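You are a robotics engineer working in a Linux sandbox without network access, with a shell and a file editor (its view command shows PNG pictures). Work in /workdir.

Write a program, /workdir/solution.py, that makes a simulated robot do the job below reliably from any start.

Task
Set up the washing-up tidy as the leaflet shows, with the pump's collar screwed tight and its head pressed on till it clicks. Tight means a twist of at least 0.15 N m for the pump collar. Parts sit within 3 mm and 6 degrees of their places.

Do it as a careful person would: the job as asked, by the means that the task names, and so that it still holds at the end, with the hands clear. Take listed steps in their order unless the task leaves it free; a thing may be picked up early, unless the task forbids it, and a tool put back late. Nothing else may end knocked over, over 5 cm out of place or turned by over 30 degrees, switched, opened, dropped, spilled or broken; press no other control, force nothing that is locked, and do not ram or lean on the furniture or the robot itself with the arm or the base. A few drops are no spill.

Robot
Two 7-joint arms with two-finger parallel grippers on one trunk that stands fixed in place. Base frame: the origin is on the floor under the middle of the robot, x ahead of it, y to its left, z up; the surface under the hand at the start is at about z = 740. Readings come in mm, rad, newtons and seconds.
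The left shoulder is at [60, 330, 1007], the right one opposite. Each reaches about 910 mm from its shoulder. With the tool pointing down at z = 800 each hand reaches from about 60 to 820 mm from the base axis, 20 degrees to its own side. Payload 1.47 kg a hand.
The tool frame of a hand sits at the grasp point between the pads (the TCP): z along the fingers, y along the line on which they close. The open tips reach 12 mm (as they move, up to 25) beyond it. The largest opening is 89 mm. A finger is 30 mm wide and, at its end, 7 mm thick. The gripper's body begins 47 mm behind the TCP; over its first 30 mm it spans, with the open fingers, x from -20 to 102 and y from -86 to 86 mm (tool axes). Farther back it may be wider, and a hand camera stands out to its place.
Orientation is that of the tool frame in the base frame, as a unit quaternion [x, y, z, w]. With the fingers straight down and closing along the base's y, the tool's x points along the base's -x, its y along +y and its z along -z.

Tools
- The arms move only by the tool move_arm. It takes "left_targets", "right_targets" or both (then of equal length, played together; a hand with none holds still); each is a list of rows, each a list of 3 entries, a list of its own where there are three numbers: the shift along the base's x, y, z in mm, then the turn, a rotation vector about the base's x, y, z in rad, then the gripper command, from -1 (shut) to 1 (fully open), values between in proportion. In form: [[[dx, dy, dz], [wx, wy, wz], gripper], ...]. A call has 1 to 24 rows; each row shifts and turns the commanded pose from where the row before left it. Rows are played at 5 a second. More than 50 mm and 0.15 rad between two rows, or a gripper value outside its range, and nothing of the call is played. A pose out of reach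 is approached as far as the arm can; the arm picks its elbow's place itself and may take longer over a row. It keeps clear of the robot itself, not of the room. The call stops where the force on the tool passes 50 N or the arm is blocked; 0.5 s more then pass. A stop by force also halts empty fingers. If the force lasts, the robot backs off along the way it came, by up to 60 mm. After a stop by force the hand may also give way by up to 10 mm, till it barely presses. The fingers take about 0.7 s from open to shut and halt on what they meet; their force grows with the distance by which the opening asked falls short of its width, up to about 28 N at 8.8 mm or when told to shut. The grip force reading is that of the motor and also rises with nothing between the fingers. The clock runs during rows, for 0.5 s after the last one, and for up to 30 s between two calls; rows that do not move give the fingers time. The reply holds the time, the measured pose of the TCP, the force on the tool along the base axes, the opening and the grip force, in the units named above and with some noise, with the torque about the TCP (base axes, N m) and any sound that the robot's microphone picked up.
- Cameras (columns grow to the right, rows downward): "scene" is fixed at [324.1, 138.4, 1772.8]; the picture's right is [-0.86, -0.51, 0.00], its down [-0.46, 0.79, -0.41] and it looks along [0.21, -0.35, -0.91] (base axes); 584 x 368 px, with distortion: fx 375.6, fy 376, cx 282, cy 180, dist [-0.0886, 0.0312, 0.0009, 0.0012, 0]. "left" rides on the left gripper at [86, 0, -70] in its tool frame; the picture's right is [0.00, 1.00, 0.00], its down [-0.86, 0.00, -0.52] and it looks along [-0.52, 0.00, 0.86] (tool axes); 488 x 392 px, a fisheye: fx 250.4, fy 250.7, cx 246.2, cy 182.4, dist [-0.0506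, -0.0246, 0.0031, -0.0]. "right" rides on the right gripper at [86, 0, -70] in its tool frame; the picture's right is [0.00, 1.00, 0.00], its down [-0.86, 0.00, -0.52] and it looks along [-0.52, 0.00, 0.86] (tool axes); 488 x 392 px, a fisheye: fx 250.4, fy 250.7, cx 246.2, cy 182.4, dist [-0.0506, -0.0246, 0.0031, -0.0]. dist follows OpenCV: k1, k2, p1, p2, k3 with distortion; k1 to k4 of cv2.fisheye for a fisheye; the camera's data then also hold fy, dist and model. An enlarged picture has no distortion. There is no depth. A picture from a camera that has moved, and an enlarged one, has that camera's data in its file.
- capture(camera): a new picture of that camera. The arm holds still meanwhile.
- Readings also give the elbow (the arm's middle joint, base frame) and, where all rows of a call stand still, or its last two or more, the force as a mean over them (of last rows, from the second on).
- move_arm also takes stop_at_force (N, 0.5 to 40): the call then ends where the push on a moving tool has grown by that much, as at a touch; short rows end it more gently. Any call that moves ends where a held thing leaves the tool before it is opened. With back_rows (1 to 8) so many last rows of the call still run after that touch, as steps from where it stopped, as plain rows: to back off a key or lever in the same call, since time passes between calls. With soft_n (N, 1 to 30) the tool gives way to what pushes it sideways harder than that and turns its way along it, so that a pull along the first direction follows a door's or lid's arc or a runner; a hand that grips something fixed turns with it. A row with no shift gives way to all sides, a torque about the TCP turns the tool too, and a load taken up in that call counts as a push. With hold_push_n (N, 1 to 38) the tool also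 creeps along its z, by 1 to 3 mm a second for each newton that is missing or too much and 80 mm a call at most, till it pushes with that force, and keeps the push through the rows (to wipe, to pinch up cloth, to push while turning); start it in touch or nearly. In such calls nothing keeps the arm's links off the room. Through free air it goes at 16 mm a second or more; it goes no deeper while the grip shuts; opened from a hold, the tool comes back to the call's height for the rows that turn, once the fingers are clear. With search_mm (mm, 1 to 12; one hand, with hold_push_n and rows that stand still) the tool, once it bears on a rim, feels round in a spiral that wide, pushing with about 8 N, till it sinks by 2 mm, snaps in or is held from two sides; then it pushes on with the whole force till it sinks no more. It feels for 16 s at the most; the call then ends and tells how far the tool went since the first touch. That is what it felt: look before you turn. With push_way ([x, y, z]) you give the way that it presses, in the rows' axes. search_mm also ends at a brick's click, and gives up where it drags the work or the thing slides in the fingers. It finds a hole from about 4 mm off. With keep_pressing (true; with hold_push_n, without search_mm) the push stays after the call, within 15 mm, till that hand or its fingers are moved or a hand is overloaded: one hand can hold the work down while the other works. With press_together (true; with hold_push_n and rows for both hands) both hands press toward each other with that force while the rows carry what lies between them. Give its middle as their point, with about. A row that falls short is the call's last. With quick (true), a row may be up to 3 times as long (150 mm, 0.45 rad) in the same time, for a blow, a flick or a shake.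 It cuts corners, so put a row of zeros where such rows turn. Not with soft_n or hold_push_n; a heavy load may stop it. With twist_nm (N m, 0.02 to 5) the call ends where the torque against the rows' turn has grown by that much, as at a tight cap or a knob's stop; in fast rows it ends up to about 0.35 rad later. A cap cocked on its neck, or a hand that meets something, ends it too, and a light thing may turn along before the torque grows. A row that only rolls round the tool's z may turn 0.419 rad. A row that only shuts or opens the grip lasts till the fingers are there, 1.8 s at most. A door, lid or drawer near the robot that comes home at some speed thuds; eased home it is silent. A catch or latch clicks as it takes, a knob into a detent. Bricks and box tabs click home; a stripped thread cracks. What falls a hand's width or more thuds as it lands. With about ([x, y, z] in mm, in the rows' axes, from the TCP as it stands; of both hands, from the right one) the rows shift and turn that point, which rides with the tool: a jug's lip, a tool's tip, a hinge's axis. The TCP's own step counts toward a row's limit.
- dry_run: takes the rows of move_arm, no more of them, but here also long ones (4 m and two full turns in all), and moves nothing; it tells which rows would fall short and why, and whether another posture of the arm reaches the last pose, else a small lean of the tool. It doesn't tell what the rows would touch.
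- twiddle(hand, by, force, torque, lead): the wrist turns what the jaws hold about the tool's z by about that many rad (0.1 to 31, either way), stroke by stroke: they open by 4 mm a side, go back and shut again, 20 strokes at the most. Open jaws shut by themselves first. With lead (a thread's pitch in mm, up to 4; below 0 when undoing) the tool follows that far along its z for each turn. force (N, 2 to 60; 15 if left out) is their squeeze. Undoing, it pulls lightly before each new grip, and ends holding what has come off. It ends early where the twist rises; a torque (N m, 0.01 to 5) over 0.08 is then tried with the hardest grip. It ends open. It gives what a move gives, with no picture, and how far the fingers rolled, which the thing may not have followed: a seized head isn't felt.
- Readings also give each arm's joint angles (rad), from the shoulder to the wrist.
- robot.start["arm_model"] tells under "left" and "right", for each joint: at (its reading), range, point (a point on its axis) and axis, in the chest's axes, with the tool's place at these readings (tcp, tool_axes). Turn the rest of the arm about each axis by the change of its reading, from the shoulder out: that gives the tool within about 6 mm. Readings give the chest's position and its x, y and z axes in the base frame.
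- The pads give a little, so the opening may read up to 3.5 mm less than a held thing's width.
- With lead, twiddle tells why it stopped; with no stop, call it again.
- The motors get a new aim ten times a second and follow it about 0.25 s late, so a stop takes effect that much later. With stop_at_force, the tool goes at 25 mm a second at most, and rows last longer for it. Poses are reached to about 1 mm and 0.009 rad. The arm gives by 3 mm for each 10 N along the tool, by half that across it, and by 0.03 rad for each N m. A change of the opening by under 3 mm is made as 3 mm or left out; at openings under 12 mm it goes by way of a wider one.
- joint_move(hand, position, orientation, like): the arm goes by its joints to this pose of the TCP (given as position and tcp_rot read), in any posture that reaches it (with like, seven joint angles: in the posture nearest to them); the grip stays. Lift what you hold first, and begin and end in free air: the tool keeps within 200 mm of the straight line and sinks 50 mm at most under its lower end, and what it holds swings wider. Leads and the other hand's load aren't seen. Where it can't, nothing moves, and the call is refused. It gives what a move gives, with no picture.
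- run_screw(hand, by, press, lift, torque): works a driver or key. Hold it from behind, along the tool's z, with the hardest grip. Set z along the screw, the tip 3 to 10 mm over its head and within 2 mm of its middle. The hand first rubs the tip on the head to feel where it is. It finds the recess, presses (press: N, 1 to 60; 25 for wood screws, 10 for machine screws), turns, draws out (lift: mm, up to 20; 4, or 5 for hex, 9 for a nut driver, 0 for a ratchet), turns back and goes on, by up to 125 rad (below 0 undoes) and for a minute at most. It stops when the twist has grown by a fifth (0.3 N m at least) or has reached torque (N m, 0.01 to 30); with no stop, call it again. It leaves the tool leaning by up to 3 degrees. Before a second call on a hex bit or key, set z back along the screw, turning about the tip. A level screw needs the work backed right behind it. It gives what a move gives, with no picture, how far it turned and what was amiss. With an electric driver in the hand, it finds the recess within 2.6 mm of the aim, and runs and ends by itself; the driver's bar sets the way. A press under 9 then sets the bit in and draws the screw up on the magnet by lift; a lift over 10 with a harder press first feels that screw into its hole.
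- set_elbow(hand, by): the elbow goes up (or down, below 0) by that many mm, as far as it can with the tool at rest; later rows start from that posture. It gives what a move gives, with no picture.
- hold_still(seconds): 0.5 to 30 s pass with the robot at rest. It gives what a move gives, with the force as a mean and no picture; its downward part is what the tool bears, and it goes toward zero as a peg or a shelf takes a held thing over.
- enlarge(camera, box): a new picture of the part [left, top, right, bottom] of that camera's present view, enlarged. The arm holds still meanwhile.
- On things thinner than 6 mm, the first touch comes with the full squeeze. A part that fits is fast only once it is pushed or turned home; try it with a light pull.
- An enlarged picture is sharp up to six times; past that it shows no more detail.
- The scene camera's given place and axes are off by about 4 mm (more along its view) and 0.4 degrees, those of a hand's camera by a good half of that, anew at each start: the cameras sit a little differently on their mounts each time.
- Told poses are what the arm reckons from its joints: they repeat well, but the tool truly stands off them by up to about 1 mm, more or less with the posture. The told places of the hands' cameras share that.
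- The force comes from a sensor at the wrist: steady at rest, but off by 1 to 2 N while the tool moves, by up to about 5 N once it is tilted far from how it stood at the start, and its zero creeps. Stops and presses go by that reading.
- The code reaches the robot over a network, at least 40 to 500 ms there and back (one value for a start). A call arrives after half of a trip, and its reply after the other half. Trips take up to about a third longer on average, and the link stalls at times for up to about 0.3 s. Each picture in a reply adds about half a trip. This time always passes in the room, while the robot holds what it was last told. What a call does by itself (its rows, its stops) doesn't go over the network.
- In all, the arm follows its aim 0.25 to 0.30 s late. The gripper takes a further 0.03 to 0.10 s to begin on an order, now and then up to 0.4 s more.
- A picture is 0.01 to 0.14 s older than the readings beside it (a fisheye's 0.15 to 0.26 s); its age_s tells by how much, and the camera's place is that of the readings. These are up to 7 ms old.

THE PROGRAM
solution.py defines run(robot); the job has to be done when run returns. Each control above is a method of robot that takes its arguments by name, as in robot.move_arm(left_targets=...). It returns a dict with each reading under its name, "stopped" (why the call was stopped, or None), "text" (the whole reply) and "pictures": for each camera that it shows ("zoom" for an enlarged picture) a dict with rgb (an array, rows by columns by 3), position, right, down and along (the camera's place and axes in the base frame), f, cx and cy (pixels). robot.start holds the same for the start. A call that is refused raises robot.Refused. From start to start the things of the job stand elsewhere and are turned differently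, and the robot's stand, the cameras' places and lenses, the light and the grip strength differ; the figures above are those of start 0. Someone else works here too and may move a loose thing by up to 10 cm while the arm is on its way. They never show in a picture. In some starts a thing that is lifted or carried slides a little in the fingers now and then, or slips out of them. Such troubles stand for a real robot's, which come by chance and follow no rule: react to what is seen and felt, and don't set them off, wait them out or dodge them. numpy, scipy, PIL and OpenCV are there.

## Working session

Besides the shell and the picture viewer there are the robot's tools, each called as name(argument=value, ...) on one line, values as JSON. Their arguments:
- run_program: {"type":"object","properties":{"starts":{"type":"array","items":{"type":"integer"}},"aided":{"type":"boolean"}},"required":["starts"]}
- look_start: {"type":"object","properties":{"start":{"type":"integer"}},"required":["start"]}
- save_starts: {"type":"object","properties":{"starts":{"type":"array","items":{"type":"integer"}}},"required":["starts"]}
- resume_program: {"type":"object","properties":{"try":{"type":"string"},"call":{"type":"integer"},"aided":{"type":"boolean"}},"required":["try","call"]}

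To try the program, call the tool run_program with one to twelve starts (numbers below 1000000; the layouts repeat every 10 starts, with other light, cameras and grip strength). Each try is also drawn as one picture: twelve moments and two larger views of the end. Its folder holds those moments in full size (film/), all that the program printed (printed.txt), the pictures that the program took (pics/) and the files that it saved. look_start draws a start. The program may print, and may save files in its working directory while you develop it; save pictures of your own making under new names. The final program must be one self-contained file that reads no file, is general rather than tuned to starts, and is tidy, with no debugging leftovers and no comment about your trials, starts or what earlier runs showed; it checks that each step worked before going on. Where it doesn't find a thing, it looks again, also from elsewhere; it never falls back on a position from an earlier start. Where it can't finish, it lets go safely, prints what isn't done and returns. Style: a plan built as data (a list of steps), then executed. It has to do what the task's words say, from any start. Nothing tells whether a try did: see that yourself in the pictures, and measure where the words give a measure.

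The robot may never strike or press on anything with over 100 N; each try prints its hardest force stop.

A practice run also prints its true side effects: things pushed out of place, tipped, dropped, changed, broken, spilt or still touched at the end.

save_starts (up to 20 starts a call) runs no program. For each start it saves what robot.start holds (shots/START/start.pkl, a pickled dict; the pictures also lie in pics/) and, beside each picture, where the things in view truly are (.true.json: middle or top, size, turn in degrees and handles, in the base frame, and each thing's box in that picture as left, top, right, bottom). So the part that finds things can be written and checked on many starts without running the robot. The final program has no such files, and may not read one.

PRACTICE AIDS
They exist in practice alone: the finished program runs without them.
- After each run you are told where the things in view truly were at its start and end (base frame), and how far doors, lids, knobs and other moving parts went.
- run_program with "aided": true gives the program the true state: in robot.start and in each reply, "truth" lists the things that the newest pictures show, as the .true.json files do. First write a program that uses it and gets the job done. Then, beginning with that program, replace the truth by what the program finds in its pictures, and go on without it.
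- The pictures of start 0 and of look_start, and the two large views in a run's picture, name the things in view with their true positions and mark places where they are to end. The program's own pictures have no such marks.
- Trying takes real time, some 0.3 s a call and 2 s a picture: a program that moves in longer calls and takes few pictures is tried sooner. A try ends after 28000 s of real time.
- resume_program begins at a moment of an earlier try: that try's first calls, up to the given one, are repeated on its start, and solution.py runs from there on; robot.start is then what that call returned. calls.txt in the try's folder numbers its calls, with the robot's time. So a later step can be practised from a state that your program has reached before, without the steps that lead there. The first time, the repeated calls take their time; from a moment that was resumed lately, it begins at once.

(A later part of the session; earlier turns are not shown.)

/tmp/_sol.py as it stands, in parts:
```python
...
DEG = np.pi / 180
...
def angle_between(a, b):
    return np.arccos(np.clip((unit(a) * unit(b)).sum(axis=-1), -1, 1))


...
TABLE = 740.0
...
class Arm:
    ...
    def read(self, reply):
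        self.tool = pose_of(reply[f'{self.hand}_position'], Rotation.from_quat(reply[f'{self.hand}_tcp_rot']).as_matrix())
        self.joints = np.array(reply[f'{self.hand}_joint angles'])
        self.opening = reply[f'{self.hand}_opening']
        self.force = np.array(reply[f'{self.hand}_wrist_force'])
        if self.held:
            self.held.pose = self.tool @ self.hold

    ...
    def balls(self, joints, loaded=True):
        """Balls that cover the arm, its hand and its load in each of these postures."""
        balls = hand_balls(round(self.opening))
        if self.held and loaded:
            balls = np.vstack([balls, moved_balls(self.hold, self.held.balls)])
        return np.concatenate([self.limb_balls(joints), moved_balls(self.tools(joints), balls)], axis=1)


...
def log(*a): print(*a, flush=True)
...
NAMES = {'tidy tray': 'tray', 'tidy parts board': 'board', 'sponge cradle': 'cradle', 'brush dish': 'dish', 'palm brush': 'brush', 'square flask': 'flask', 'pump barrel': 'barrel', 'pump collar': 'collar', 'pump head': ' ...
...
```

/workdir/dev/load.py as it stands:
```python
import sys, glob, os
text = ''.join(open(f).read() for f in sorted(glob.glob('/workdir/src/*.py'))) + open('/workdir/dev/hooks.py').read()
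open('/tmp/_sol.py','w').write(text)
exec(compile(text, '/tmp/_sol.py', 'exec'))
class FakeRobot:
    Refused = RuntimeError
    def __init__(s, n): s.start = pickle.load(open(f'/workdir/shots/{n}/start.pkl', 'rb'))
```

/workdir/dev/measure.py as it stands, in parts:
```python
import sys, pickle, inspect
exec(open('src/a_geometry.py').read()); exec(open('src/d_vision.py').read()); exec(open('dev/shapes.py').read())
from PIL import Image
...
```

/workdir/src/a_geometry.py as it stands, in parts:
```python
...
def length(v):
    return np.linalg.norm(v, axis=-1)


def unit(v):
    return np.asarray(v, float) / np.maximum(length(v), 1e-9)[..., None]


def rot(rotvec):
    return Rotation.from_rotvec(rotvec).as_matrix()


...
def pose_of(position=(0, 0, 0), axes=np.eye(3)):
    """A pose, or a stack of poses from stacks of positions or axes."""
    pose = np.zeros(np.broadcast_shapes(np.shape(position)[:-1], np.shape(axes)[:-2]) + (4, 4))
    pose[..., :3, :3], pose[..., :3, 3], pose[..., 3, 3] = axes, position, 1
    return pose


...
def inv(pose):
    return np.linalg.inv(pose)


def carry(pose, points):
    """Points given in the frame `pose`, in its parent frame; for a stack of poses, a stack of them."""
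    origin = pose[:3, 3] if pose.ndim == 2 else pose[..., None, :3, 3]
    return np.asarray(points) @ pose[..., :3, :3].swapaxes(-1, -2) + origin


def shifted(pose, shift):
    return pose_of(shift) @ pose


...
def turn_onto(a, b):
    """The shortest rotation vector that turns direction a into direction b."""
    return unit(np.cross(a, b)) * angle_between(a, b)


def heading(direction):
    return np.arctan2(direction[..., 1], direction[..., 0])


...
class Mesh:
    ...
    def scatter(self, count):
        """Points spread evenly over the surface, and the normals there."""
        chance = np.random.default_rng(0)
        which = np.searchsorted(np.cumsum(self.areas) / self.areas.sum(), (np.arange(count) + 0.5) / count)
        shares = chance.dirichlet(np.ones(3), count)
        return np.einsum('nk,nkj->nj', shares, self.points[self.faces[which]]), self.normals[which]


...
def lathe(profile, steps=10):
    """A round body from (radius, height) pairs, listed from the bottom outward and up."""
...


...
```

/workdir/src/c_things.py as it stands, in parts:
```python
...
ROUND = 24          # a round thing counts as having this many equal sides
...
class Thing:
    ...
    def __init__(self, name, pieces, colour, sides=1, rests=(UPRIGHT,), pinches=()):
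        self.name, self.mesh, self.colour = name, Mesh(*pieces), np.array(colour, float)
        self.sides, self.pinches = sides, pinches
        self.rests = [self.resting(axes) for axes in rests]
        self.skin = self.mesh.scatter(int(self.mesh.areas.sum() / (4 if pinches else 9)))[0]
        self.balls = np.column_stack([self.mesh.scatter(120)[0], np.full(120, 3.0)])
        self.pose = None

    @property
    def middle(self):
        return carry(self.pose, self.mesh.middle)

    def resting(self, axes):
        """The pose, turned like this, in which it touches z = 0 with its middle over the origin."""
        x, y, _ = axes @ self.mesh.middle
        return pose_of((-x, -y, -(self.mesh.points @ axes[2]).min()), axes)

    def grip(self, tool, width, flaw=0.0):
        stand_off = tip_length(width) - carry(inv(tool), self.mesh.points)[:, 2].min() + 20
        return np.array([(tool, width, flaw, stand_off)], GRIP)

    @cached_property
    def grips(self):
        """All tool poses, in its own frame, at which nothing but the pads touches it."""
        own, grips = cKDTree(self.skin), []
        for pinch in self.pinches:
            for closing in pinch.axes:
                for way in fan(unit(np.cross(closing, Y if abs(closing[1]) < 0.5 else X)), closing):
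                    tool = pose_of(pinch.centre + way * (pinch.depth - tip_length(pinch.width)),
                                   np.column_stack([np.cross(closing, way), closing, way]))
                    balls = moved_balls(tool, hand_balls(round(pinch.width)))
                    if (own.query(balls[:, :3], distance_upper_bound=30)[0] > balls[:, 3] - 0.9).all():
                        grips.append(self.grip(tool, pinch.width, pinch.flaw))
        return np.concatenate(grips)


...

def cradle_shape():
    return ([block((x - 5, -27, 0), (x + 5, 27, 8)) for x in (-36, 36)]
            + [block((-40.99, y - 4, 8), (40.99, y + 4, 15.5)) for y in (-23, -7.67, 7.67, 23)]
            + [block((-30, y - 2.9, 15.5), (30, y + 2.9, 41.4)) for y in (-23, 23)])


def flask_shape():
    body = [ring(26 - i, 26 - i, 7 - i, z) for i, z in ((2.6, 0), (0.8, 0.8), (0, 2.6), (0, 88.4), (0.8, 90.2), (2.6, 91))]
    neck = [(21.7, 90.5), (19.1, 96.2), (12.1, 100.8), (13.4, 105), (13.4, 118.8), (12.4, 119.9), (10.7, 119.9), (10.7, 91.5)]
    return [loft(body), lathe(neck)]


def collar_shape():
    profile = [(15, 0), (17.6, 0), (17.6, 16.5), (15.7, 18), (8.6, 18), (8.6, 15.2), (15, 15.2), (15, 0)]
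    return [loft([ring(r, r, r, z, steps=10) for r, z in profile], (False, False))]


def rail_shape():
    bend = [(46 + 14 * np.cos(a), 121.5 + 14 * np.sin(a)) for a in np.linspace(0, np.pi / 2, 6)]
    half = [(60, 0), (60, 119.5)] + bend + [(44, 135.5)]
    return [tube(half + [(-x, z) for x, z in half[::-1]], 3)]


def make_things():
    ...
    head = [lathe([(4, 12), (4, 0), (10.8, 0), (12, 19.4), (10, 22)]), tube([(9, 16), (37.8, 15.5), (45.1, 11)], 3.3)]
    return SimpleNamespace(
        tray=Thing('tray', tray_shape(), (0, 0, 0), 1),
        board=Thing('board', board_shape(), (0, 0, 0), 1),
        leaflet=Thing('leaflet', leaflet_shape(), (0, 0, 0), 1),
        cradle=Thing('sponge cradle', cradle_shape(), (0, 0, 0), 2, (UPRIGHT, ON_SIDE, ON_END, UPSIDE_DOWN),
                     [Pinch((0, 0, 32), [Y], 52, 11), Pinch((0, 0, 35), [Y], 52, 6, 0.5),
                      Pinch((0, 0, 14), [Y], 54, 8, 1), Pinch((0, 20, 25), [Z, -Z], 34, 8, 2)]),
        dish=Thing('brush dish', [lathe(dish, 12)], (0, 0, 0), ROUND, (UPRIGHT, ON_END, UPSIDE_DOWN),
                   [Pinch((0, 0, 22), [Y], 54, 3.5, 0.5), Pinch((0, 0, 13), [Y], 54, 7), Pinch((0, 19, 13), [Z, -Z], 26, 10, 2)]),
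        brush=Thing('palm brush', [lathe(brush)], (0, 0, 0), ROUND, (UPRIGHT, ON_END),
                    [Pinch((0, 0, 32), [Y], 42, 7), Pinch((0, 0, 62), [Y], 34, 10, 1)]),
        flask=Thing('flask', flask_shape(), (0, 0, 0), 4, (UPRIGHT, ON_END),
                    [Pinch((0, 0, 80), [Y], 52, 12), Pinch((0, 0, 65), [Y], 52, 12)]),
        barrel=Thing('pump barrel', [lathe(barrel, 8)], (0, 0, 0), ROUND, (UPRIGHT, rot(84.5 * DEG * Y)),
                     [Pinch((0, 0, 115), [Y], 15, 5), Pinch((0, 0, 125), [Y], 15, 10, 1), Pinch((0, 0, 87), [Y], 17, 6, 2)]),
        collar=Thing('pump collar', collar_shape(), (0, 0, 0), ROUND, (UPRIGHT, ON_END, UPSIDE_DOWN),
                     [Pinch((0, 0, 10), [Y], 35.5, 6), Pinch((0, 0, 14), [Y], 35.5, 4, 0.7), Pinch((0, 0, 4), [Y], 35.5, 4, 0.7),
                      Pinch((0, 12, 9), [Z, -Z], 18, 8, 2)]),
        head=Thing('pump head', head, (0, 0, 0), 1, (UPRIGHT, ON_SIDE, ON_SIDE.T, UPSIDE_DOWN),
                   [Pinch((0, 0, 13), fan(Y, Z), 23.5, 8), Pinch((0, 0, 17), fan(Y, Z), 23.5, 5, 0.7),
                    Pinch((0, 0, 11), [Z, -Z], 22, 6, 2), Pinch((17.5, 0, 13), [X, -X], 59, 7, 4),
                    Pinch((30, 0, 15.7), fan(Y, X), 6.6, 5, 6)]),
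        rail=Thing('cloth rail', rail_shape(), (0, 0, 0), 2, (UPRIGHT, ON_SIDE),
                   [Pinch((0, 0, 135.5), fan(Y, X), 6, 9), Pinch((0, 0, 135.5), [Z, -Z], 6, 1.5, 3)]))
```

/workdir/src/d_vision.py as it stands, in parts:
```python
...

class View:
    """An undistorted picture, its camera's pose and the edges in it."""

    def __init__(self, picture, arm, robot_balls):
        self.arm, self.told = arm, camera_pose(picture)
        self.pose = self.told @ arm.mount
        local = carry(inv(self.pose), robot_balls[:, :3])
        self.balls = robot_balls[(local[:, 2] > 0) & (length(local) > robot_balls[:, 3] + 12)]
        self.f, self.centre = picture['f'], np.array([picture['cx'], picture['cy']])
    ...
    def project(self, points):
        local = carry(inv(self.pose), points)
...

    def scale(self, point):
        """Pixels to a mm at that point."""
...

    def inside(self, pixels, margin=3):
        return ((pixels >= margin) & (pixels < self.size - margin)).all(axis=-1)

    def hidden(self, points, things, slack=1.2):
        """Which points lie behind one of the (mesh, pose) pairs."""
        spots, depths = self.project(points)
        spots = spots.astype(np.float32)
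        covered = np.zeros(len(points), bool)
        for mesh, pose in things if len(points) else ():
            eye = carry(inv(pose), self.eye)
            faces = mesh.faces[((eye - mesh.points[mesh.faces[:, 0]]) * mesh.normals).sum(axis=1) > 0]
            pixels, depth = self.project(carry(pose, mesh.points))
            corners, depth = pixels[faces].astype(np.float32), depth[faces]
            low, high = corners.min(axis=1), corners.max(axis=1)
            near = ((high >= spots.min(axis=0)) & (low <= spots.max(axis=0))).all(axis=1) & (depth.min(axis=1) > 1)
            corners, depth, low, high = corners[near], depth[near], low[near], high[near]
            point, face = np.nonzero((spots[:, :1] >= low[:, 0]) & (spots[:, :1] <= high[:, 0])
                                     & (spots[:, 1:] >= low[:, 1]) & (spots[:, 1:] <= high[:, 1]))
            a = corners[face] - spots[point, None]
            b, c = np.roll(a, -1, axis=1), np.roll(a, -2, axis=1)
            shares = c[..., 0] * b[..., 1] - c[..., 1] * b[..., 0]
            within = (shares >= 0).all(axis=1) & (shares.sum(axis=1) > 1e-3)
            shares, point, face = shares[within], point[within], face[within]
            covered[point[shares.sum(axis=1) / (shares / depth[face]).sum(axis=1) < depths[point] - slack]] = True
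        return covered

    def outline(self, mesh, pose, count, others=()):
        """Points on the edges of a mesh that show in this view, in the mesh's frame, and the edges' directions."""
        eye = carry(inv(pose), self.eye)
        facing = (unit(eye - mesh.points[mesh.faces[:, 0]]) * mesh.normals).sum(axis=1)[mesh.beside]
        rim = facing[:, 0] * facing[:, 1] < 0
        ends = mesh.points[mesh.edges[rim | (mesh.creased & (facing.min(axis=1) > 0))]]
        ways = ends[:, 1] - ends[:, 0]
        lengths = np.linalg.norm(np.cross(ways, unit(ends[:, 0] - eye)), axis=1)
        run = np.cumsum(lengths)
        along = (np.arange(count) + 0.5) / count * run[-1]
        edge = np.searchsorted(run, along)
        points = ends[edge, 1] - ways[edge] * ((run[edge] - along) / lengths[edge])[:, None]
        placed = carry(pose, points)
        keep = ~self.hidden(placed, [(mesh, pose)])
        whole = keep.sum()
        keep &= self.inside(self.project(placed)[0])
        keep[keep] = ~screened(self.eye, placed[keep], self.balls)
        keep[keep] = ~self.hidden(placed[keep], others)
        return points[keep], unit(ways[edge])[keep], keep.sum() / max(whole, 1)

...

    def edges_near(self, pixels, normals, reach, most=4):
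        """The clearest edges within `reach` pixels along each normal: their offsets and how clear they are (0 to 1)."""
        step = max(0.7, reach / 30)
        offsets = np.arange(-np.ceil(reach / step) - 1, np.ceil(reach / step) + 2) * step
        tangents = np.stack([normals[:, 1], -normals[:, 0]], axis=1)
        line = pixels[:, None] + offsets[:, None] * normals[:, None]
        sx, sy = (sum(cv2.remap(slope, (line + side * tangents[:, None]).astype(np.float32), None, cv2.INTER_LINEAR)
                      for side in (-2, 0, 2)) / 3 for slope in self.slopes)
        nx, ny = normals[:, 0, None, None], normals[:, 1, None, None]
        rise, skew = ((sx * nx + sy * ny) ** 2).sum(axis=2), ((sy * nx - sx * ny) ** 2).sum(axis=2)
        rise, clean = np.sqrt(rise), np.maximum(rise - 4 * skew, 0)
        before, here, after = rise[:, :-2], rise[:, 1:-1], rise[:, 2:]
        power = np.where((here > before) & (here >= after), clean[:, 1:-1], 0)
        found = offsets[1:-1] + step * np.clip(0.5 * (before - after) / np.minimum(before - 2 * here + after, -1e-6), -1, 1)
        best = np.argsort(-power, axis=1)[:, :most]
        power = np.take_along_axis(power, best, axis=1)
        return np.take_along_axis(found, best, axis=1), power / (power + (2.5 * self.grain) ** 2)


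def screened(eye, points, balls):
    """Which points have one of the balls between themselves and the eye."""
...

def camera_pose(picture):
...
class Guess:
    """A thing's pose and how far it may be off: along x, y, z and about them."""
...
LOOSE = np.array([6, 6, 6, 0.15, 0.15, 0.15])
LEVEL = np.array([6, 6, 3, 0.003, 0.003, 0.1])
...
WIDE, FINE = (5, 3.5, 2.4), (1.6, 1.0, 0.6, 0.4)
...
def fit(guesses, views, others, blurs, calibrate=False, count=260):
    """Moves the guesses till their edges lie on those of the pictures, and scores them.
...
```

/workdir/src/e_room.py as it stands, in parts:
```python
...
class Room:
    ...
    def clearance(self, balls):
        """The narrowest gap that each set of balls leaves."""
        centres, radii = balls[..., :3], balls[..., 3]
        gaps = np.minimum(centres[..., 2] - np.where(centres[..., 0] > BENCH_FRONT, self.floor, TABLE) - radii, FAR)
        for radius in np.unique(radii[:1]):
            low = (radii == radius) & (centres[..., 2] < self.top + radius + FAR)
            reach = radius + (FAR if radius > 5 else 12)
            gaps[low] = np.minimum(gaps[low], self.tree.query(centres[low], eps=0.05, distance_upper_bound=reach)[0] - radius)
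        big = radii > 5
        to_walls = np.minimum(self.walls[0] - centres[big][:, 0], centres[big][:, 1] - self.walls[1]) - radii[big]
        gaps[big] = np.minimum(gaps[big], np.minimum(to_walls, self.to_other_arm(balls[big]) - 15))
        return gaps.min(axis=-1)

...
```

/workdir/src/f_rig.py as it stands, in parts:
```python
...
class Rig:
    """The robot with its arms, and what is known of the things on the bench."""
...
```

View /tmp/m.png

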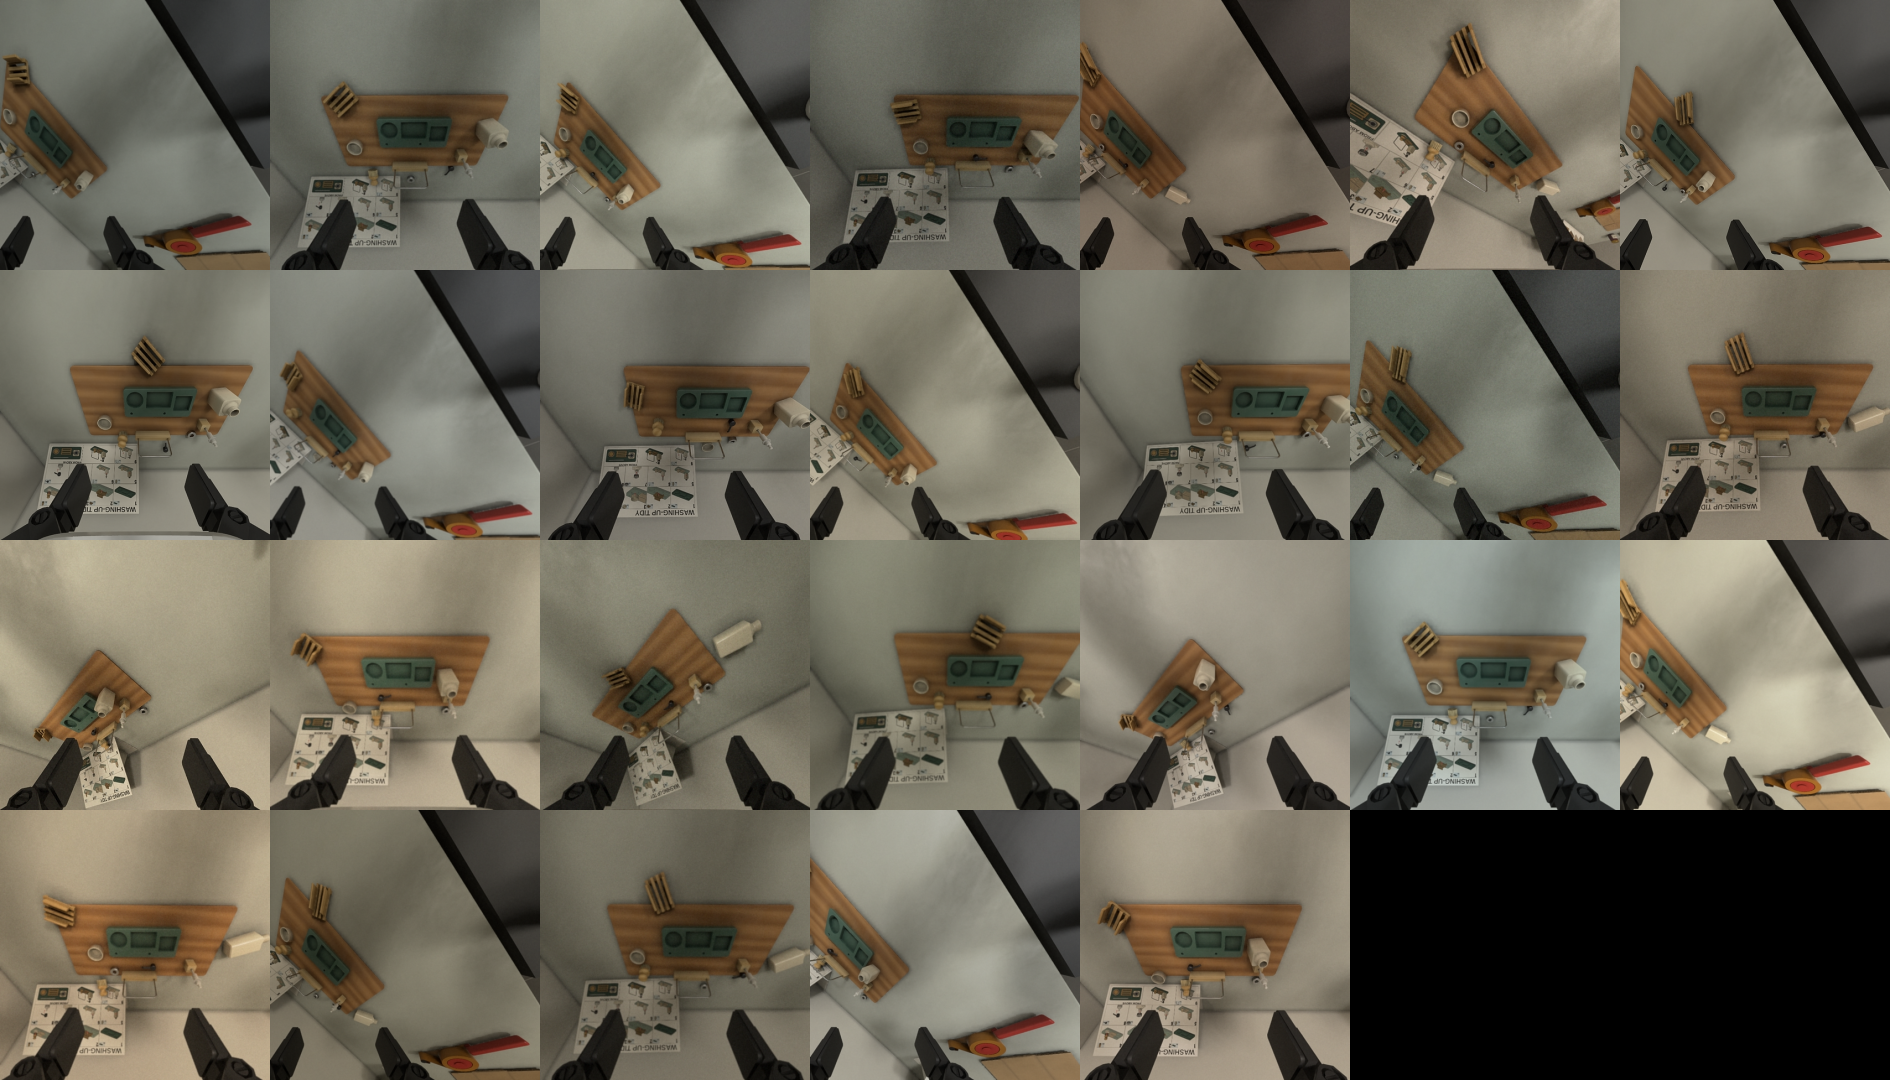

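```bash
cd /workdir; python3 - <<'E'
p='src/d_vision.py'; s=open(p).read()
old=s[s.index('class View:'):s.index('    @property\n    def eye(self):')]
s=s.replace(old,'''class Pinhole:
    """A camera without distortion."""

    def __init__(self, pose, f, centre):
        self.pose, self.f, self.centre = pose, f, np.array(centre)

''')
ins=s[s.index('    def inside(self'):s.index('    def hidden(self')]
s=s.replace(ins,'')
old=s[s.index('    def outline(self'):s.index('    def edges_near(')]
new='''    def edge_points(self, mesh, pose, count):
        """Points on the edges that a mesh shows, in the mesh's frame, and the edges' directions."""
        eye = carry(inv(pose), self.eye)
        facing = (unit(eye - mesh.points[mesh.faces[:, 0]]) * mesh.normals).sum(axis=1)[mesh.beside]
        rim = facing[:, 0] * facing[:, 1] < 0
        ends = mesh.points[mesh.edges[rim | (mesh.creased & (facing.min(axis=1) > 0))]]
        ways = ends[:, 1] - ends[:, 0]
        lengths = length(np.cross(ways, unit(ends[:, 0] - eye)))
        run = np.cumsum(lengths)
        along = (np.arange(count) + 0.5) / count * run[-1]
        edge = np.searchsorted(run, along)
        points = ends[edge, 1] - ways[edge] * ((run[edge] - along) / lengths[edge])[:, None]
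        keep = ~self.hidden(carry(pose, points), [(mesh, pose)])
        return points[keep], unit(ways[edge])[keep]

    def across(self, points, ways):
        """The pixels of edge points and the directions across the edges there."""
        pixels = self.project(points)[0]
        along = unit(self.project(points + 0.1 * ways)[0] - pixels)
        return pixels, np.stack([-along[:, 1], along[:, 0]], axis=1)


class View(Pinhole):
    """An enlarged picture, its camera and the edges in it."""

    def __init__(self, picture, arm, robot_balls):
        self.arm, self.told = arm, camera_pose(picture)
        super().__init__(self.told @ arm.mount, picture['f'], (picture['cx'], picture['cy']))
        local = carry(inv(self.pose), robot_balls[:, :3])
        self.balls = robot_balls[(local[:, 2] > 0) & (length(local) > robot_balls[:, 3] + 12)]
        self.rgb = cv2.GaussianBlur(picture['rgb'].astype(np.float32), (0, 0), 1.1)
        self.size = np.array(self.rgb.shape[1::-1])
        slopes = [cv2.Scharr(self.rgb, cv2.CV_32F, dx, 1 - dx) / 32 for dx in (1, 0)]
        grey = [slope.mean(axis=2, keepdims=True) for slope in slopes]
        self.slopes = [mean + 1.6 * (slope - mean) for slope, mean in zip(slopes, grey)]
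        self.grain = max(0.25, float(np.quantile(length(self.slopes[0][::3, ::3]), 0.4)))

    def inside(self, pixels, margin=3):
        return ((pixels >= margin) & (pixels < self.size - margin)).all(axis=-1)

    def outline(self, mesh, pose, count, others=()):
        """The edge points of a mesh that nothing covers, their directions, and their share of all."""
        points, ways = self.edge_points(mesh, pose, count)
        placed = carry(pose, points)
        keep = self.inside(self.project(placed)[0])
        keep[keep] = ~screened(self.eye, placed[keep], self.balls)
        keep[keep] = ~self.hidden(placed[keep], others)
        return points[keep], ways[keep], keep.sum() / max(len(keep), 1)

'''
s=s.replace(old,new)
open(p,'w').write(s)
E
mv src/e_room.py src/f_room.py; mv src/f_rig.py src/g_rig.py; mv src/h_job.py src/j_job.py; mv src/g_sight.py src/h_sight.py
cat > src/e_search.py <<'E'


# ---------------------------------------------------------------- searching pictures for a thing

BENCH = np.array([[250, -680], [1050, 680]])    # the corners of the area in which things are sought
BINS = 8                                        # edge directions that are told apart
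ASPECTS = np.array([(np.sqrt(1 - z * z) * np.cos(2.4 * i), np.sqrt(1 - z * z) * np.sin(2.4 * i), z)
                    for i, z in enumerate(np.linspace(-0.995, 0.995, 128))])


def tones_of(rgb):
    """Colours as warmth, greenness and lightness, each on a log scale."""
    red, green, blue = np.moveaxis(np.log(rgb), -1, 0)
    return np.stack([red - blue, green - (red + blue) / 2, green], axis=-1)


@lru_cache(None)
def sketches(mesh):
    """For each aspect of a mesh: 40 edge points, the directions of those edges, and 12 points on its faces."""
    skin, normals = mesh.scatter(150)
    drawn = []
    for aspect in ASPECTS:
        axes = rot(turn_onto(Z, -aspect))
        camera = Pinhole(pose_of(mesh.middle + (400 + mesh.radius) * aspect, axes), 500, (0, 0))
        points, ways = camera.edge_points(mesh, np.eye(4), 160)
        faces = skin[np.argsort(camera.hidden(skin, [(mesh, np.eye(4))]) - (normals @ aspect > 0.35) / 2, kind='stable')]
        shown = max(((normals @ aspect > 0.35) & ~camera.hidden(skin, [(mesh, np.eye(4))])).sum(), 1)
        some = np.linspace(0, len(points) - 1, 40).astype(int)
        drawn.append(np.vstack([points[some], points[some] + ways[some], faces[np.linspace(0, shown - 1, 12).astype(int)]]))
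    return np.array(drawn, np.float32)


class Relief:
    """The height of whatever is known to stand on the bench."""
    CELL = 3.0

    def __init__(self, things):
        heights = np.full((np.ptp(BENCH, axis=0) / self.CELL).astype(int), TABLE, np.float32)
        self.heights = heights
        for thing in things:
            points = carry(thing.pose, thing.skin)
            np.maximum.at(heights, self.cells(points), points[:, 2])
        self.heights = cv2.erode(cv2.dilate(heights, np.ones((3, 3))), np.ones((5, 5)))

    def cells(self, points):
        cells = np.clip(((points[..., :2] - BENCH[0]) / self.CELL).astype(int), 0, np.array(self.heights.shape) - 1)
        return cells[..., 0], cells[..., 1]

    def settle(self, thing, poses):
        """The poses raised or lowered till the thing touches what is under it."""
        points = carry(poses, thing.feet)
        return shifted(poses, np.outer((self.heights[self.cells(points)] - points[..., 2]).max(axis=1), Z))


class Evidence:
    """What one view tells of a thing: where edges run, where its colour shows, and how far the sight is free."""

    def __init__(self, view, thing, others):
        self.view, self.thing = view, thing
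        self.scale = view.f * -view.pose[2, 2] / (view.eye[2] - TABLE)
        self.free = np.full(view.size[::-1], 5000, np.float32)
        for other in others:
            pixels, depth = view.project(carry(other.pose, other.skin))
            shown = view.inside(pixels) & (depth > 1)
            np.minimum.at(self.free, tuple(pixels[shown].astype(int).T[::-1]), depth[shown])
        self.free = cv2.erode(self.free, np.ones((int(2 * self.scale) * 2 + 1,) * 2)) + 15
        for (column, row), depth, radius in zip(*view.project(view.balls[:, :3]), view.balls[:, 3]):
            if depth > radius + 5:
                cv2.circle(self.free, (int(column), int(row)), int((radius + 1) * view.f / depth), 0, -1)
        self.free = np.pad(self.free[3:-3, 3:-3], 3)
        off = (tones_of((view.rgb + 3) / view.arm.white) - tones_of(thing.colour)) / (0.17, 0.09, 0.5)
        self.tint = cv2.dilate(1 / (1 + ((off ** 2).sum(axis=2) / 3) ** 2), np.ones((int(self.scale) * 2 + 1,) * 2))
        self.distances = view.edge_distances / self.scale

    def spots(self, pixels):
        """Flat indices into the picture."""
        column, row = (np.clip(pixels[..., i], 0, self.view.size[i] - 1).astype(np.int32) for i in (0, 1))
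        return row * self.view.size[0] + column

    def appeal(self, points):
        """How much the picture looks like the thing round each point, and whether it shows the point."""
        reach = self.thing.mesh.radius * self.scale
        crossed = [cv2.blur((edges < 2).astype(np.float32), (int(2 * reach) | 1,) * 2) for edges in self.distances]
        busy = np.max([np.minimum(crossed[i], crossed[i - BINS // 2]) for i in range(BINS // 2)], axis=0)
        tinted = cv2.blur(self.tint.astype(np.float32), (int(0.6 * reach) | 1,) * 2)
        pixels, depth = self.view.project(points)
        spots = self.spots(pixels)
        shown = self.free.take(spots) > depth
        return shown * (np.minimum(busy * self.thing.mesh.radius, 2) * tinted).take(spots), shown

    def tally(self, poses, blur):
        """For each pose, sums over its sketch: edge points met, edge points shown, face points in its colour, face points shown."""
        view, mesh = self.view, self.thing.mesh
        local = (inv(view.pose) @ poses).astype(np.float32)
        middles = carry(local, mesh.middle[None])[:, 0]
        live = view.inside(middles[:, :2] / np.maximum(middles[:, 2:], 1) * view.f + view.centre, -mesh.radius * self.scale / 2)
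        aspect = (np.einsum('ni,nij->nj', -middles[live], local[live, :3, :3]) @ ASPECTS.T).argmax(axis=1)
        points = carry(local[live], sketches(mesh)[aspect])
        pixels = points[..., :2] / np.maximum(points[..., 2:], 1) * np.float32(view.f) + view.centre.astype(np.float32)
        spots = self.spots(pixels)
        shown = self.free.take(spots) > points[..., 2]
        bins = np.rint(heading(pixels[:, 40:80] - pixels[:, :40]) * (BINS / np.pi)).astype(np.int32) % BINS
        met = self.nearness(blur).take(bins * self.free.size + spots[:, :40])
        sums = np.zeros((4, len(poses)))
        sums[:, live] = [part.mean(axis=1) for part in (met * shown[:, :40], shown[:, :40],
                                                        self.tint.take(spots[:, 80:]) * shown[:, 80:], shown[:, 80:])]
        return sums * min(self.scale, 1)

    def nearness(self, blur):
        """For each direction and pixel: how near an edge is, less what mere clutter would give."""
        near = np.exp(-0.5 * (self.distances / max(blur, 1.2 / self.scale)) ** 2)
        return near - 0.6 * np.array([cv2.blur(each, (int(14 * blur * self.scale) | 1,) * 2) for each in near])


def rate_poses(evidence, poses, blur):
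    """How well the pictures bear out each pose by its edges, and by its colour."""
    met, edges, tinted, faces = sum(each.tally(poses, blur) for each in evidence)
    return met / (edges + 0.25), tinted / (faces + 0.02)


def search(thing, views, others, chance, count=40000):
    """The likeliest poses of a thing that rests somewhere in the views, fitted to them, the best first."""
    evidence, relief = [Evidence(view, thing, others) for view in views], Relief(others)
    spots = np.column_stack([chance.uniform(*BENCH, (5 * count, 2)), np.zeros(5 * count)])
    appeal = np.zeros(len(spots))
    for height in {round(carry(rest, thing.mesh.middle)[2], -1) for rest in thing.rests}:
        spots[:, 2] = relief.heights[relief.cells(spots)] + height
        appeals, shown = np.sum([each.appeal(spots) for each in evidence], axis=0)
        appeal = np.maximum(appeal, (appeals / (shown + 0.5)) ** 2 + 1e-9)
    spots = chance.choice(spots, count, p=appeal / appeal.sum())
    leans = chance.normal(size=(count, 3)) * [1, 1, 0] * (chance.random((count, 1)) < 0.25) * 0.4 * bool(thing.pinches)
    poses = (pose_of(spots, rot(leans) @ rot(np.outer(chance.uniform(0, 2 * np.pi, count), Z)))
             @ chance.choice(thing.rests, count, p=rest_odds(thing)))
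    blur, brood = max(4.5, 0.09 * thing.mesh.radius), 1
    poses = relief.settle(thing, poses)
    for keep in (600, 400, 250, 150, 80, 40):
        edges, colour = rate_poses(evidence, poses, blur)
        merits = (edges * (0.25 + colour)).reshape(-1, brood)
        best = np.argsort(-merits.max(axis=1))[:keep]
        parents, merits = poses.reshape(-1, brood, 4, 4)[best, merits.argmax(axis=1)[best]], merits.max(axis=1)[best]
        brood, blur = 14, max(0.75 * blur, 1.5)
        steps = chance.normal(size=(keep, brood, 6)) * blur * chance.uniform(0.2, 1.3, (keep, brood, 1))
        steps[:, 0] = 0
        steps[..., 3:] *= np.array([bool(thing.pinches)] * 2 + [1]) / thing.mesh.radius
        poses = (pose_of(carry(parents, thing.mesh.middle[None]) + steps[..., :3], rot(steps[..., 3:].reshape(-1, 3)).reshape(keep, brood, 3, 3) @ parents[:, None, :3, :3])
                 @ pose_of(-thing.mesh.middle))
        poses = relief.settle(thing, poses.reshape(-1, 4, 4))
    distinct = []
    for pose, merit in zip(parents, merits):
        if len(distinct) < 4 and merit > 0.6 * merits[0] and all(apart(thing, pose, other) > 0.1 * thing.mesh.radius + 1.5 for other, _ in distinct):
            distinct.append((pose, merit))
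    return distinct, evidence


def rest_odds(thing):
    odds = np.array([1.0 if thing.sides == ROUND and abs(rest[2, 2]) > 0.9 else 3.0 for rest in thing.rests])
    return odds / odds.sum()


def apart(thing, one, other):
    """How far the thing's surface lies, on average, from where it would be in the other pose."""
    return thing.tree.query(carry(inv(other) @ one, thing.balls[:, :3]))[0].mean()
E
python3 - <<'E'
p='/workdir/src/d_vision.py'; s=open(p).read()
s=s.replace('''    def edges_near(self''','''    @cached_property
    def edge_distances(self):
        """For each direction, how far each pixel is from an edge that runs about that way."""
        sx, sy = self.slopes
        xx, xy, yy = (sx * sx).sum(axis=2), (sx * sy).sum(axis=2), (sy * sy).sum(axis=2)
        across, rise = np.arctan2(2 * xy, xx - yy) / 2, 20 * np.sqrt(np.hypot(2 * xy, xx - yy)) / self.grain
        edges = cv2.Canny(*((rise * wave(across)).astype(np.int16) for wave in (np.cos, np.sin)), 55, 90, L2gradient=True) > 0
        return np.array([cv2.distanceTransform(np.uint8(~edges | (np.abs(np.cos(across - way)) > 0.36)), cv2.DIST_L2, 3)
                         for way in np.arange(BINS) * np.pi / BINS])

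    def edges_near(self''')
open(p,'w').write(s)
p='/workdir/src/c_things.py'; s=open(p).read()
s=s.replace('''        self.pose = None

    @property
    def middle''','''        self.tree = cKDTree(self.skin)
        self.feet = self.mesh.points[np.unique((self.mesh.points @ spread_ways(60).T).argmax(axis=0))]
        self.feet = np.vstack([self.feet, self.balls[::5, :3]])
        self.pose = None

    @property
    def middle''')
s=s.replace("own, grips = cKDTree(self.skin), []","grips = []").replace("own.query(","self.tree.query(")
for n,c in dict(tray=(0.48,0.72,0.65),board=(1.15,0.76,0.48),leaflet=(1.2,1.2,1.2)).items():
    s=s.replace(f"{n}_shape(), (0, 0, 0)",f"{n}_shape(), {c}")
for n,c in {'cradle_shape()':(1.1,0.8,0.45),'[lathe(dish, 12)]':(1.1,1.05,0.98),'[lathe(brush)]':(1.25,0.95,0.58),'flask_shape()':(1.2,1.15,1.05),'[lathe(barrel, 8)]':(1.1,1.1,1.15),'collar_shape()':(0.75,0.75,0.8),"'pump head', head":(0.33,0.33,0.35),'rail_shape()':(0.9,0.9,0.9)}.items():
    assert f"{n}, (0, 0, 0)" in s
    s=s.replace(f"{n}, (0, 0, 0)",f"{n}, {c}")
open(p,'w').write(s)
p='/workdir/src/a_geometry.py'; s=open(p).read()
s=s.replace('''def heading(direction):''','''def spread_ways(count):
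    """Directions spread evenly over all sides."""
    heights, turns = np.linspace(-1, 1, 2 * count + 1)[1::2], 2.4 * np.arange(count)
    return np.column_stack([np.sqrt(1 - heights ** 2)[:, None] * np.column_stack([np.cos(turns), np.sin(turns)]), heights])


def heading(direction):''')
open(p,'w').write(s)
p='/workdir/src/e_search.py'; s=open(p).read()
a=s.index('ASPECTS = '); b=s.index('def tones_of')
s=s[:a]+'ASPECTS = spread_ways(128)\n\n\n'+s[b:]
open(p,'w').write(s)
E
cat > dev/offline.py <<'E'
exec(open('/workdir/dev/load.py').read())
def load(n):
    f=sorted(glob.glob(f'/workdir/runs/01[4-9]_start{n}/data.pkl'))[-1]
    D,T=pickle.load(open(f,'rb'))
    rig=Rig(FakeRobot(n),THINGS)
    for t in vars(THINGS).values(): t.pose=None
    arms={a.hand:a for a in rig.arms}
    V={}
    for d in D:
        v=View(d['pic'],arms[d['hand']],d['balls'].astype(float)); V.setdefault(d['tag'],[]).append(v)
        if d['tag']=='wide': v.arm.white=np.median(v.rgb,axis=(0,1))
    T={NAMES[k]:np.array(t['centre']) for k,t in T.items() if k in NAMES}
    return rig,V,T
THINGS=make_things()
STARTS=[0,1,2,3,4,6,7,8,9,10,12,17,18]
E
cat > /tmp/t.py <<'E'
exec(open('/workdir/dev/offline.py').read())
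ims=[]
for n in (0,12,17):
    rig,V,T=load(n)
    for v in (V['wide'][1],V['tile0'][0],V['tile0'][1],V['tile0'][2]):
        im=np.clip(v.rgb,0,255).astype('u1'); im[v.edge_distances.min(axis=0)==0]=(255,0,255); ims.append(cv2.resize(im,(488,488))); print(v.grain,end=' ')
Image.fromarray(np.vstack([np.hstack(ims[i:i+4]) for i in range(0,len(ims),4)])).save('/tmp/m.png')
E
python3 /tmp/t.py
```

```text
0.6008340716362 0.6016125679016113 0.6875853538513184 0.7331748604774475 0.76766437292099 0.7672575116157532 0.932805061340332 0.9143020510673523 0.6371120810508728 0.6602395176887512 0.7230291962623596 0.7494222521781921 
```

View /tmp/m.png

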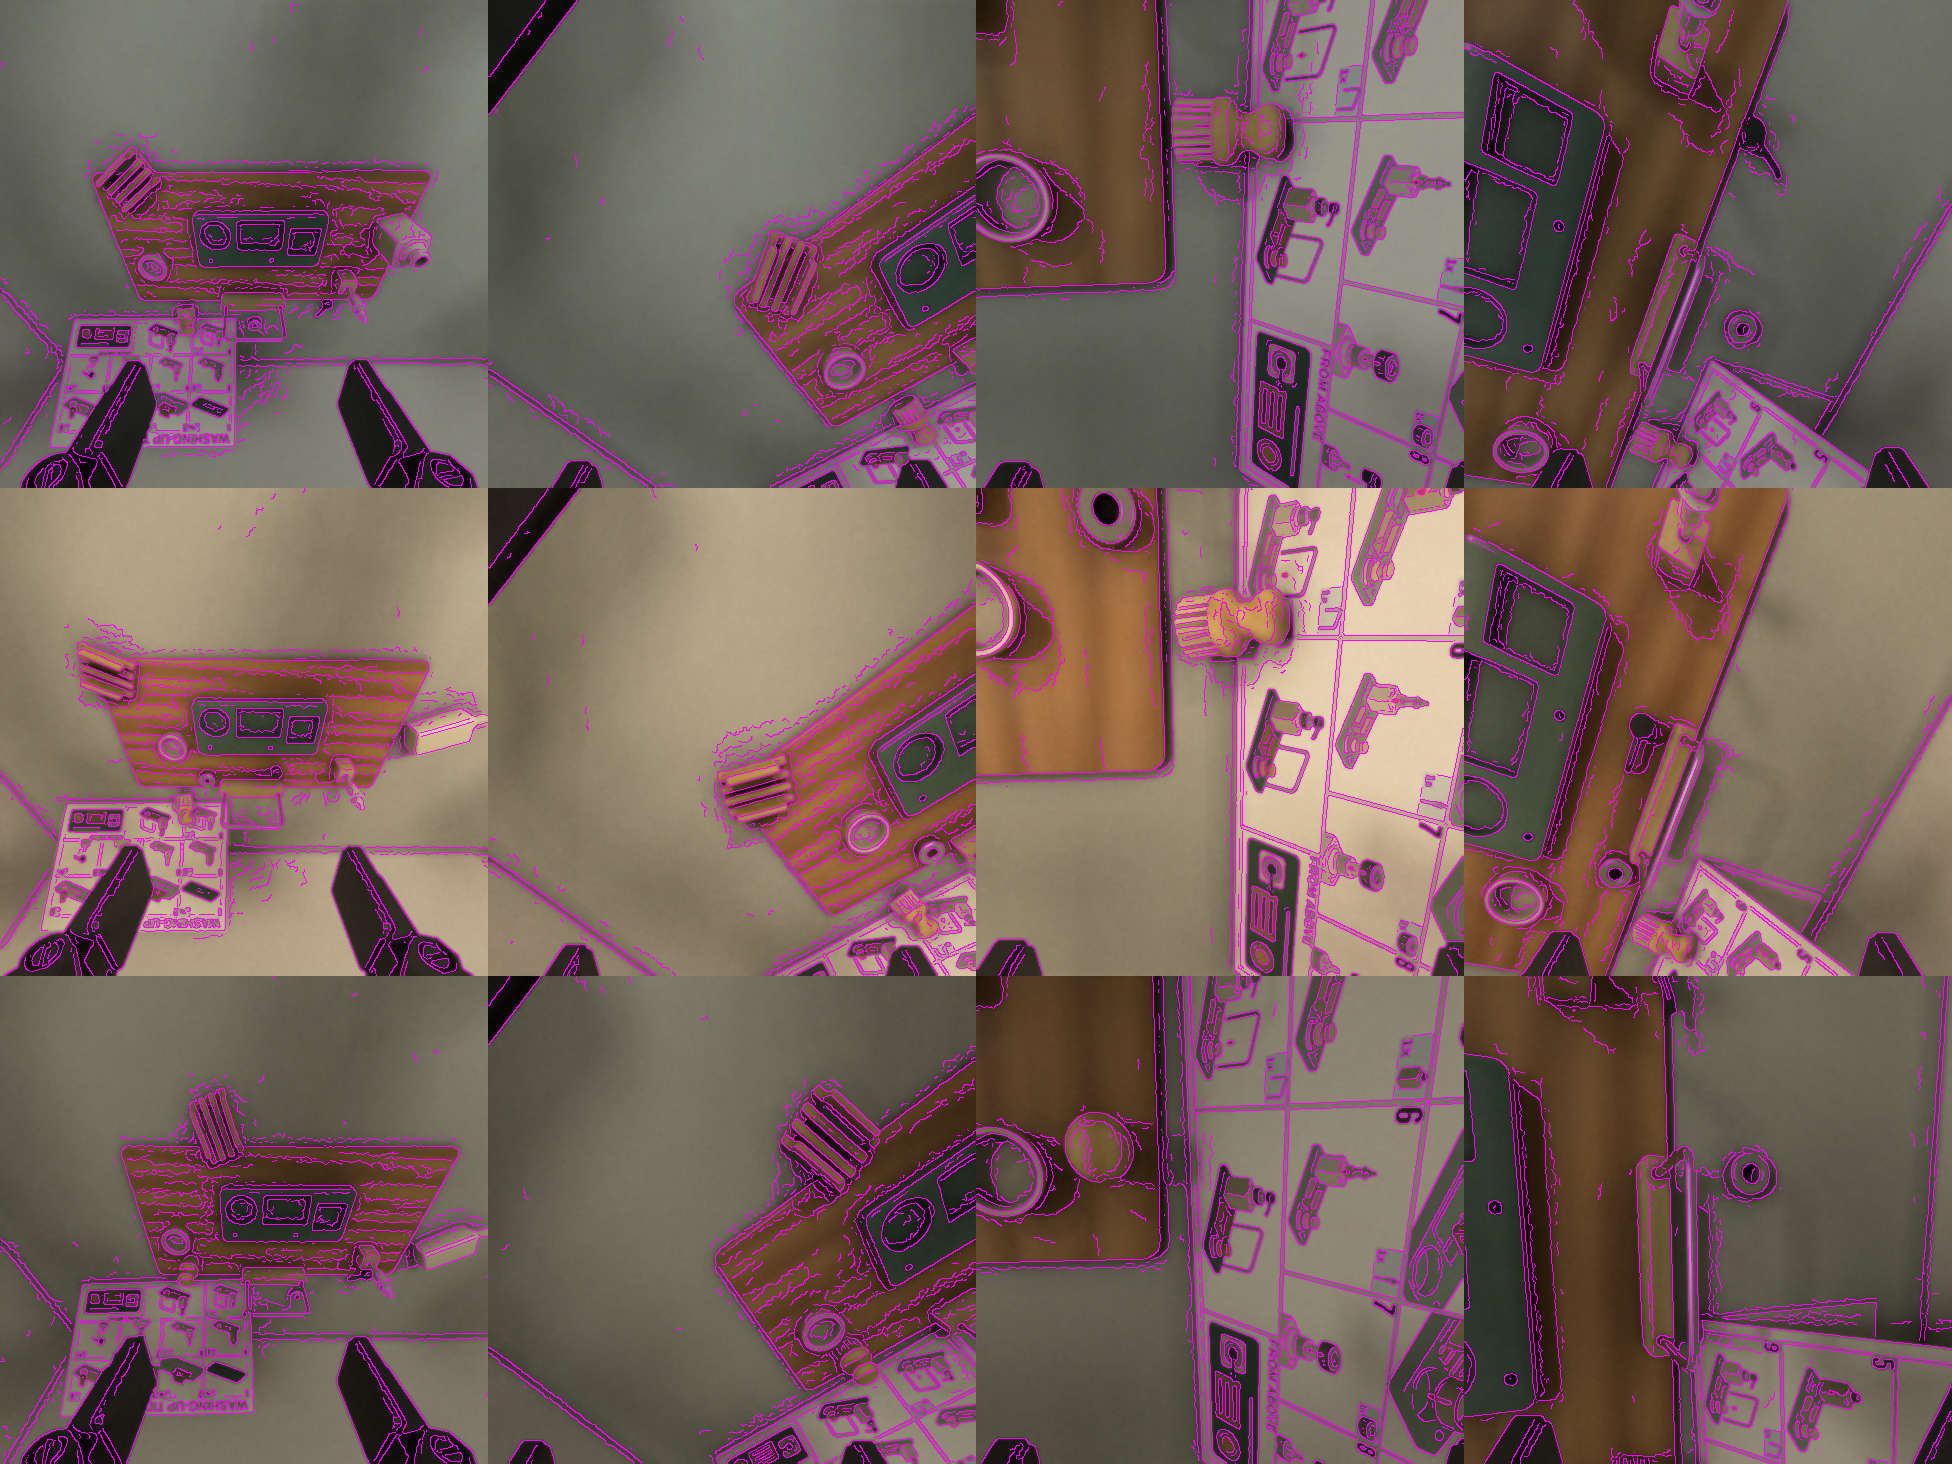

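```bash
cd /workdir; python3 - <<'E'
p='/workdir/src/d_vision.py'; s=open(p).read()
s=s.replace('''        across, rise = np.arctan2(2 * xy, xx - yy) / 2, 20 * np.sqrt(np.hypot(2 * xy, xx - yy)) / self.grain
        edges = cv2.Canny(*((rise * wave(across)).astype(np.int16) for wave in (np.cos, np.sin)), 55, 90, L2gradient=True) > 0
''','''        soft = np.hypot(*(length(cv2.GaussianBlur(slope, (0, 0), 2.5)) for slope in self.slopes))
        across, rise = np.arctan2(2 * xy, xx - yy) / 2, 20 * np.maximum(np.sqrt(xx + yy) - soft, 0) / self.grain
        edges = cv2.Canny(*((rise * wave(across)).astype(np.int16) for wave in (np.cos, np.sin)), 40, 70, L2gradient=True) > 0
''')
open(p,'w').write(s)
E
python3 /tmp/t.py
cat > dev/t_search.py <<'E'
exec(open('/workdir/dev/offline.py').read())
starts=[int(a) for a in sys.argv[1:]] or STARTS
chance=np.random.default_rng(0)
for n in starts:
    rig,V,T=load(n); th=rig.things
    for name in ('tray','board','leaflet','flask','cradle','brush','dish','head','collar'):
        t=getattr(th,name); views=V['wide'] if name in('tray','board','leaflet') else V['wide']+V['tile0']
        t0=time.time(); others=rig.placed(t)
        if name=='board': others=[]
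        c,ev=search(t,views,others,chance); t1=time.time()
        out=[]
        for pose,m in c:
            if name=='tray': pose=shifted(pose,10*Z)
            g=Guess(t,pose,LOOSE if t.pinches else LEVEL*[2,2,0.3,1,1,1]); fit([g],views,[(o.mesh,o.pose) for o in rig.placed(t)],WIDE+FINE[:2])
            e,col=rate_poses(ev,g.pose[None],1.5)
            out.append((g.score*(0.25+col[0]),g,m,e[0],col[0]))
        out.sort(key=lambda o:-o[0]); t.pose=out[0][1].pose
        if name=='board':
            th.barrel.pose=t.pose@pose_of((-185,65,14)); th.rail.pose=t.pose@pose_of((10,118,14))
        print(n,name,'%.1f %.1fs'%(t1-t0,time.time()-t1),' | '.join('err %.0f tilt %.0f m %.2f fit %.2f e %.2f c %.2f'%(length(g.middle-T[name]) if name in T else -1,angle_between(g.pose[:3,2],Z)/DEG,m,g.score,e,col) for _,g,m,e,col in out[:3]),t.middle.round() if name not in T else '',flush=True)
E
python3 dev/t_search.py 0 12
```

```text
0.6008340716362 0.6016125679016113 0.6875853538513184 0.7331748604774475 0.76766437292099 0.7672575116157532 0.932805061340332 0.9143020510673523 0.6371120810508728 0.6602395176887512 0.7230291962623596 0.7494222521781921 0 tray 2.0 0.1s err 3 tilt 0 m 0.28 fit 0.47 e 0.23 c 0.54 
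0 board 1.3 0.1s err 2 tilt 0 m 0.30 fit 0.58 e 0.29 c 0.39 
0 leaflet 1.5 0.3s err -1 tilt 0 m 0.31 fit 0.49 e 0.12 c 0.81 | err -1 tilt 0 m 0.32 fit 0.22 e 0.11 c 0.96 | err -1 tilt 0 m 0.27 fit 0.22 e 0.07 c 0.95 [ 859. -352.  872.]
0 flask 3.4 1.1s err 2 tilt 0 m 0.41 fit 0.58 e 0.40 c 0.89 | err 500 tilt 92 m 0.30 fit 0.47 e 0.28 c 0.84 | err 567 tilt 87 m 0.30 fit 0.37 e 0.22 c 0.87 
0 cradle 3.3 1.1s err 4 tilt 2 m 0.17 fit 0.53 e 0.30 c 0.36 | err 17 tilt 21 m 0.16 fit 0.40 e 0.17 c 0.44 | err 10 tilt 170 m 0.15 fit 0.38 e 0.20 c 0.35 
0 brush 3.4 0.4s err 3 tilt 66 m 0.28 fit 0.53 e 0.45 c 0.40 
0 dish 3.2 0.3s err 3 tilt 170 m 0.52 fit 0.68 e 0.42 c 0.84 
0 head 3.3 1.2s err 514 tilt 90 m 0.32 fit 0.73 e 0.17 c 0.85 | err 8 tilt 2 m 0.43 fit 0.43 e 0.38 c 0.83 | err 3 tilt 100 m 0.30 fit 0.38 e 0.23 c 0.74 
0 collar 3.1 0.3s err 3 tilt 4 m 0.57 fit 0.69 e 0.47 c 0.97 
12 tray 1.3 0.1s err 2 tilt 0 m 0.24 fit 0.56 e 0.27 c 0.46 
12 board 1.0 0.1s err 3 tilt 0 m 0.26 fit 0.60 e 0.29 c 0.33 
12 leaflet 0.9 0.3s err -1 tilt 0 m 0.32 fit 0.44 e 0.20 c 0.83 | err -1 tilt 0 m 0.33 fit 0.33 e 0.13 c 0.96 | err -1 tilt 0 m 0.28 fit 0.39 e 0.15 c 0.61 [ 847. -371.  872.]
12 flask 3.2 1.1s err 3 tilt 90 m 0.43 fit 0.62 e 0.38 c 0.96 | err 382 tilt 98 m 0.36 fit 0.41 e 0.17 c 0.87 | err 752 tilt 90 m 0.33 fit 0.39 e 0.28 c 0.87 
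12 cradle 3.2 0.8s err 5 tilt 6 m 0.18 fit 0.47 e 0.28 c 0.37 | err 928 tilt 37 m 0.24 fit 0.28 e 0.13 c 0.35 | err 15 tilt 5 m 0.15 fit 0.26 e 0.18 c 0.38 
12 brush 3.3 1.3s err 291 tilt 86 m 0.15 fit 0.28 e 0.17 c 0.55 | err 421 tilt 97 m 0.13 fit 0.24 e 0.12 c 0.62 | err 926 tilt 4 m 0.13 fit 0.31 e 0.21 c 0.37 
12 dish 2.8 0.3s err 0 tilt 160 m 0.47 fit 0.57 e 0.37 c 0.88 
12 head 2.6 1.1s err 361 tilt 35 m 0.26 fit 0.38 e 0.20 c 0.75 | err 342 tilt 34 m 0.29 fit 0.36 e 0.18 c 0.78 | err 332 tilt 45 m 0.28 fit 0.33 e 0.22 c 0.79 
12 collar 2.8 1.1s err 824 tilt 38 m 0.46 fit 0.56 e 0.19 c 0.91 | err 1 tilt 8 m 0.44 fit 0.59 e 0.48 c 0.64 | err 320 tilt 77 m 0.46 fit 0.46 e 0.39 c 0.85 
```

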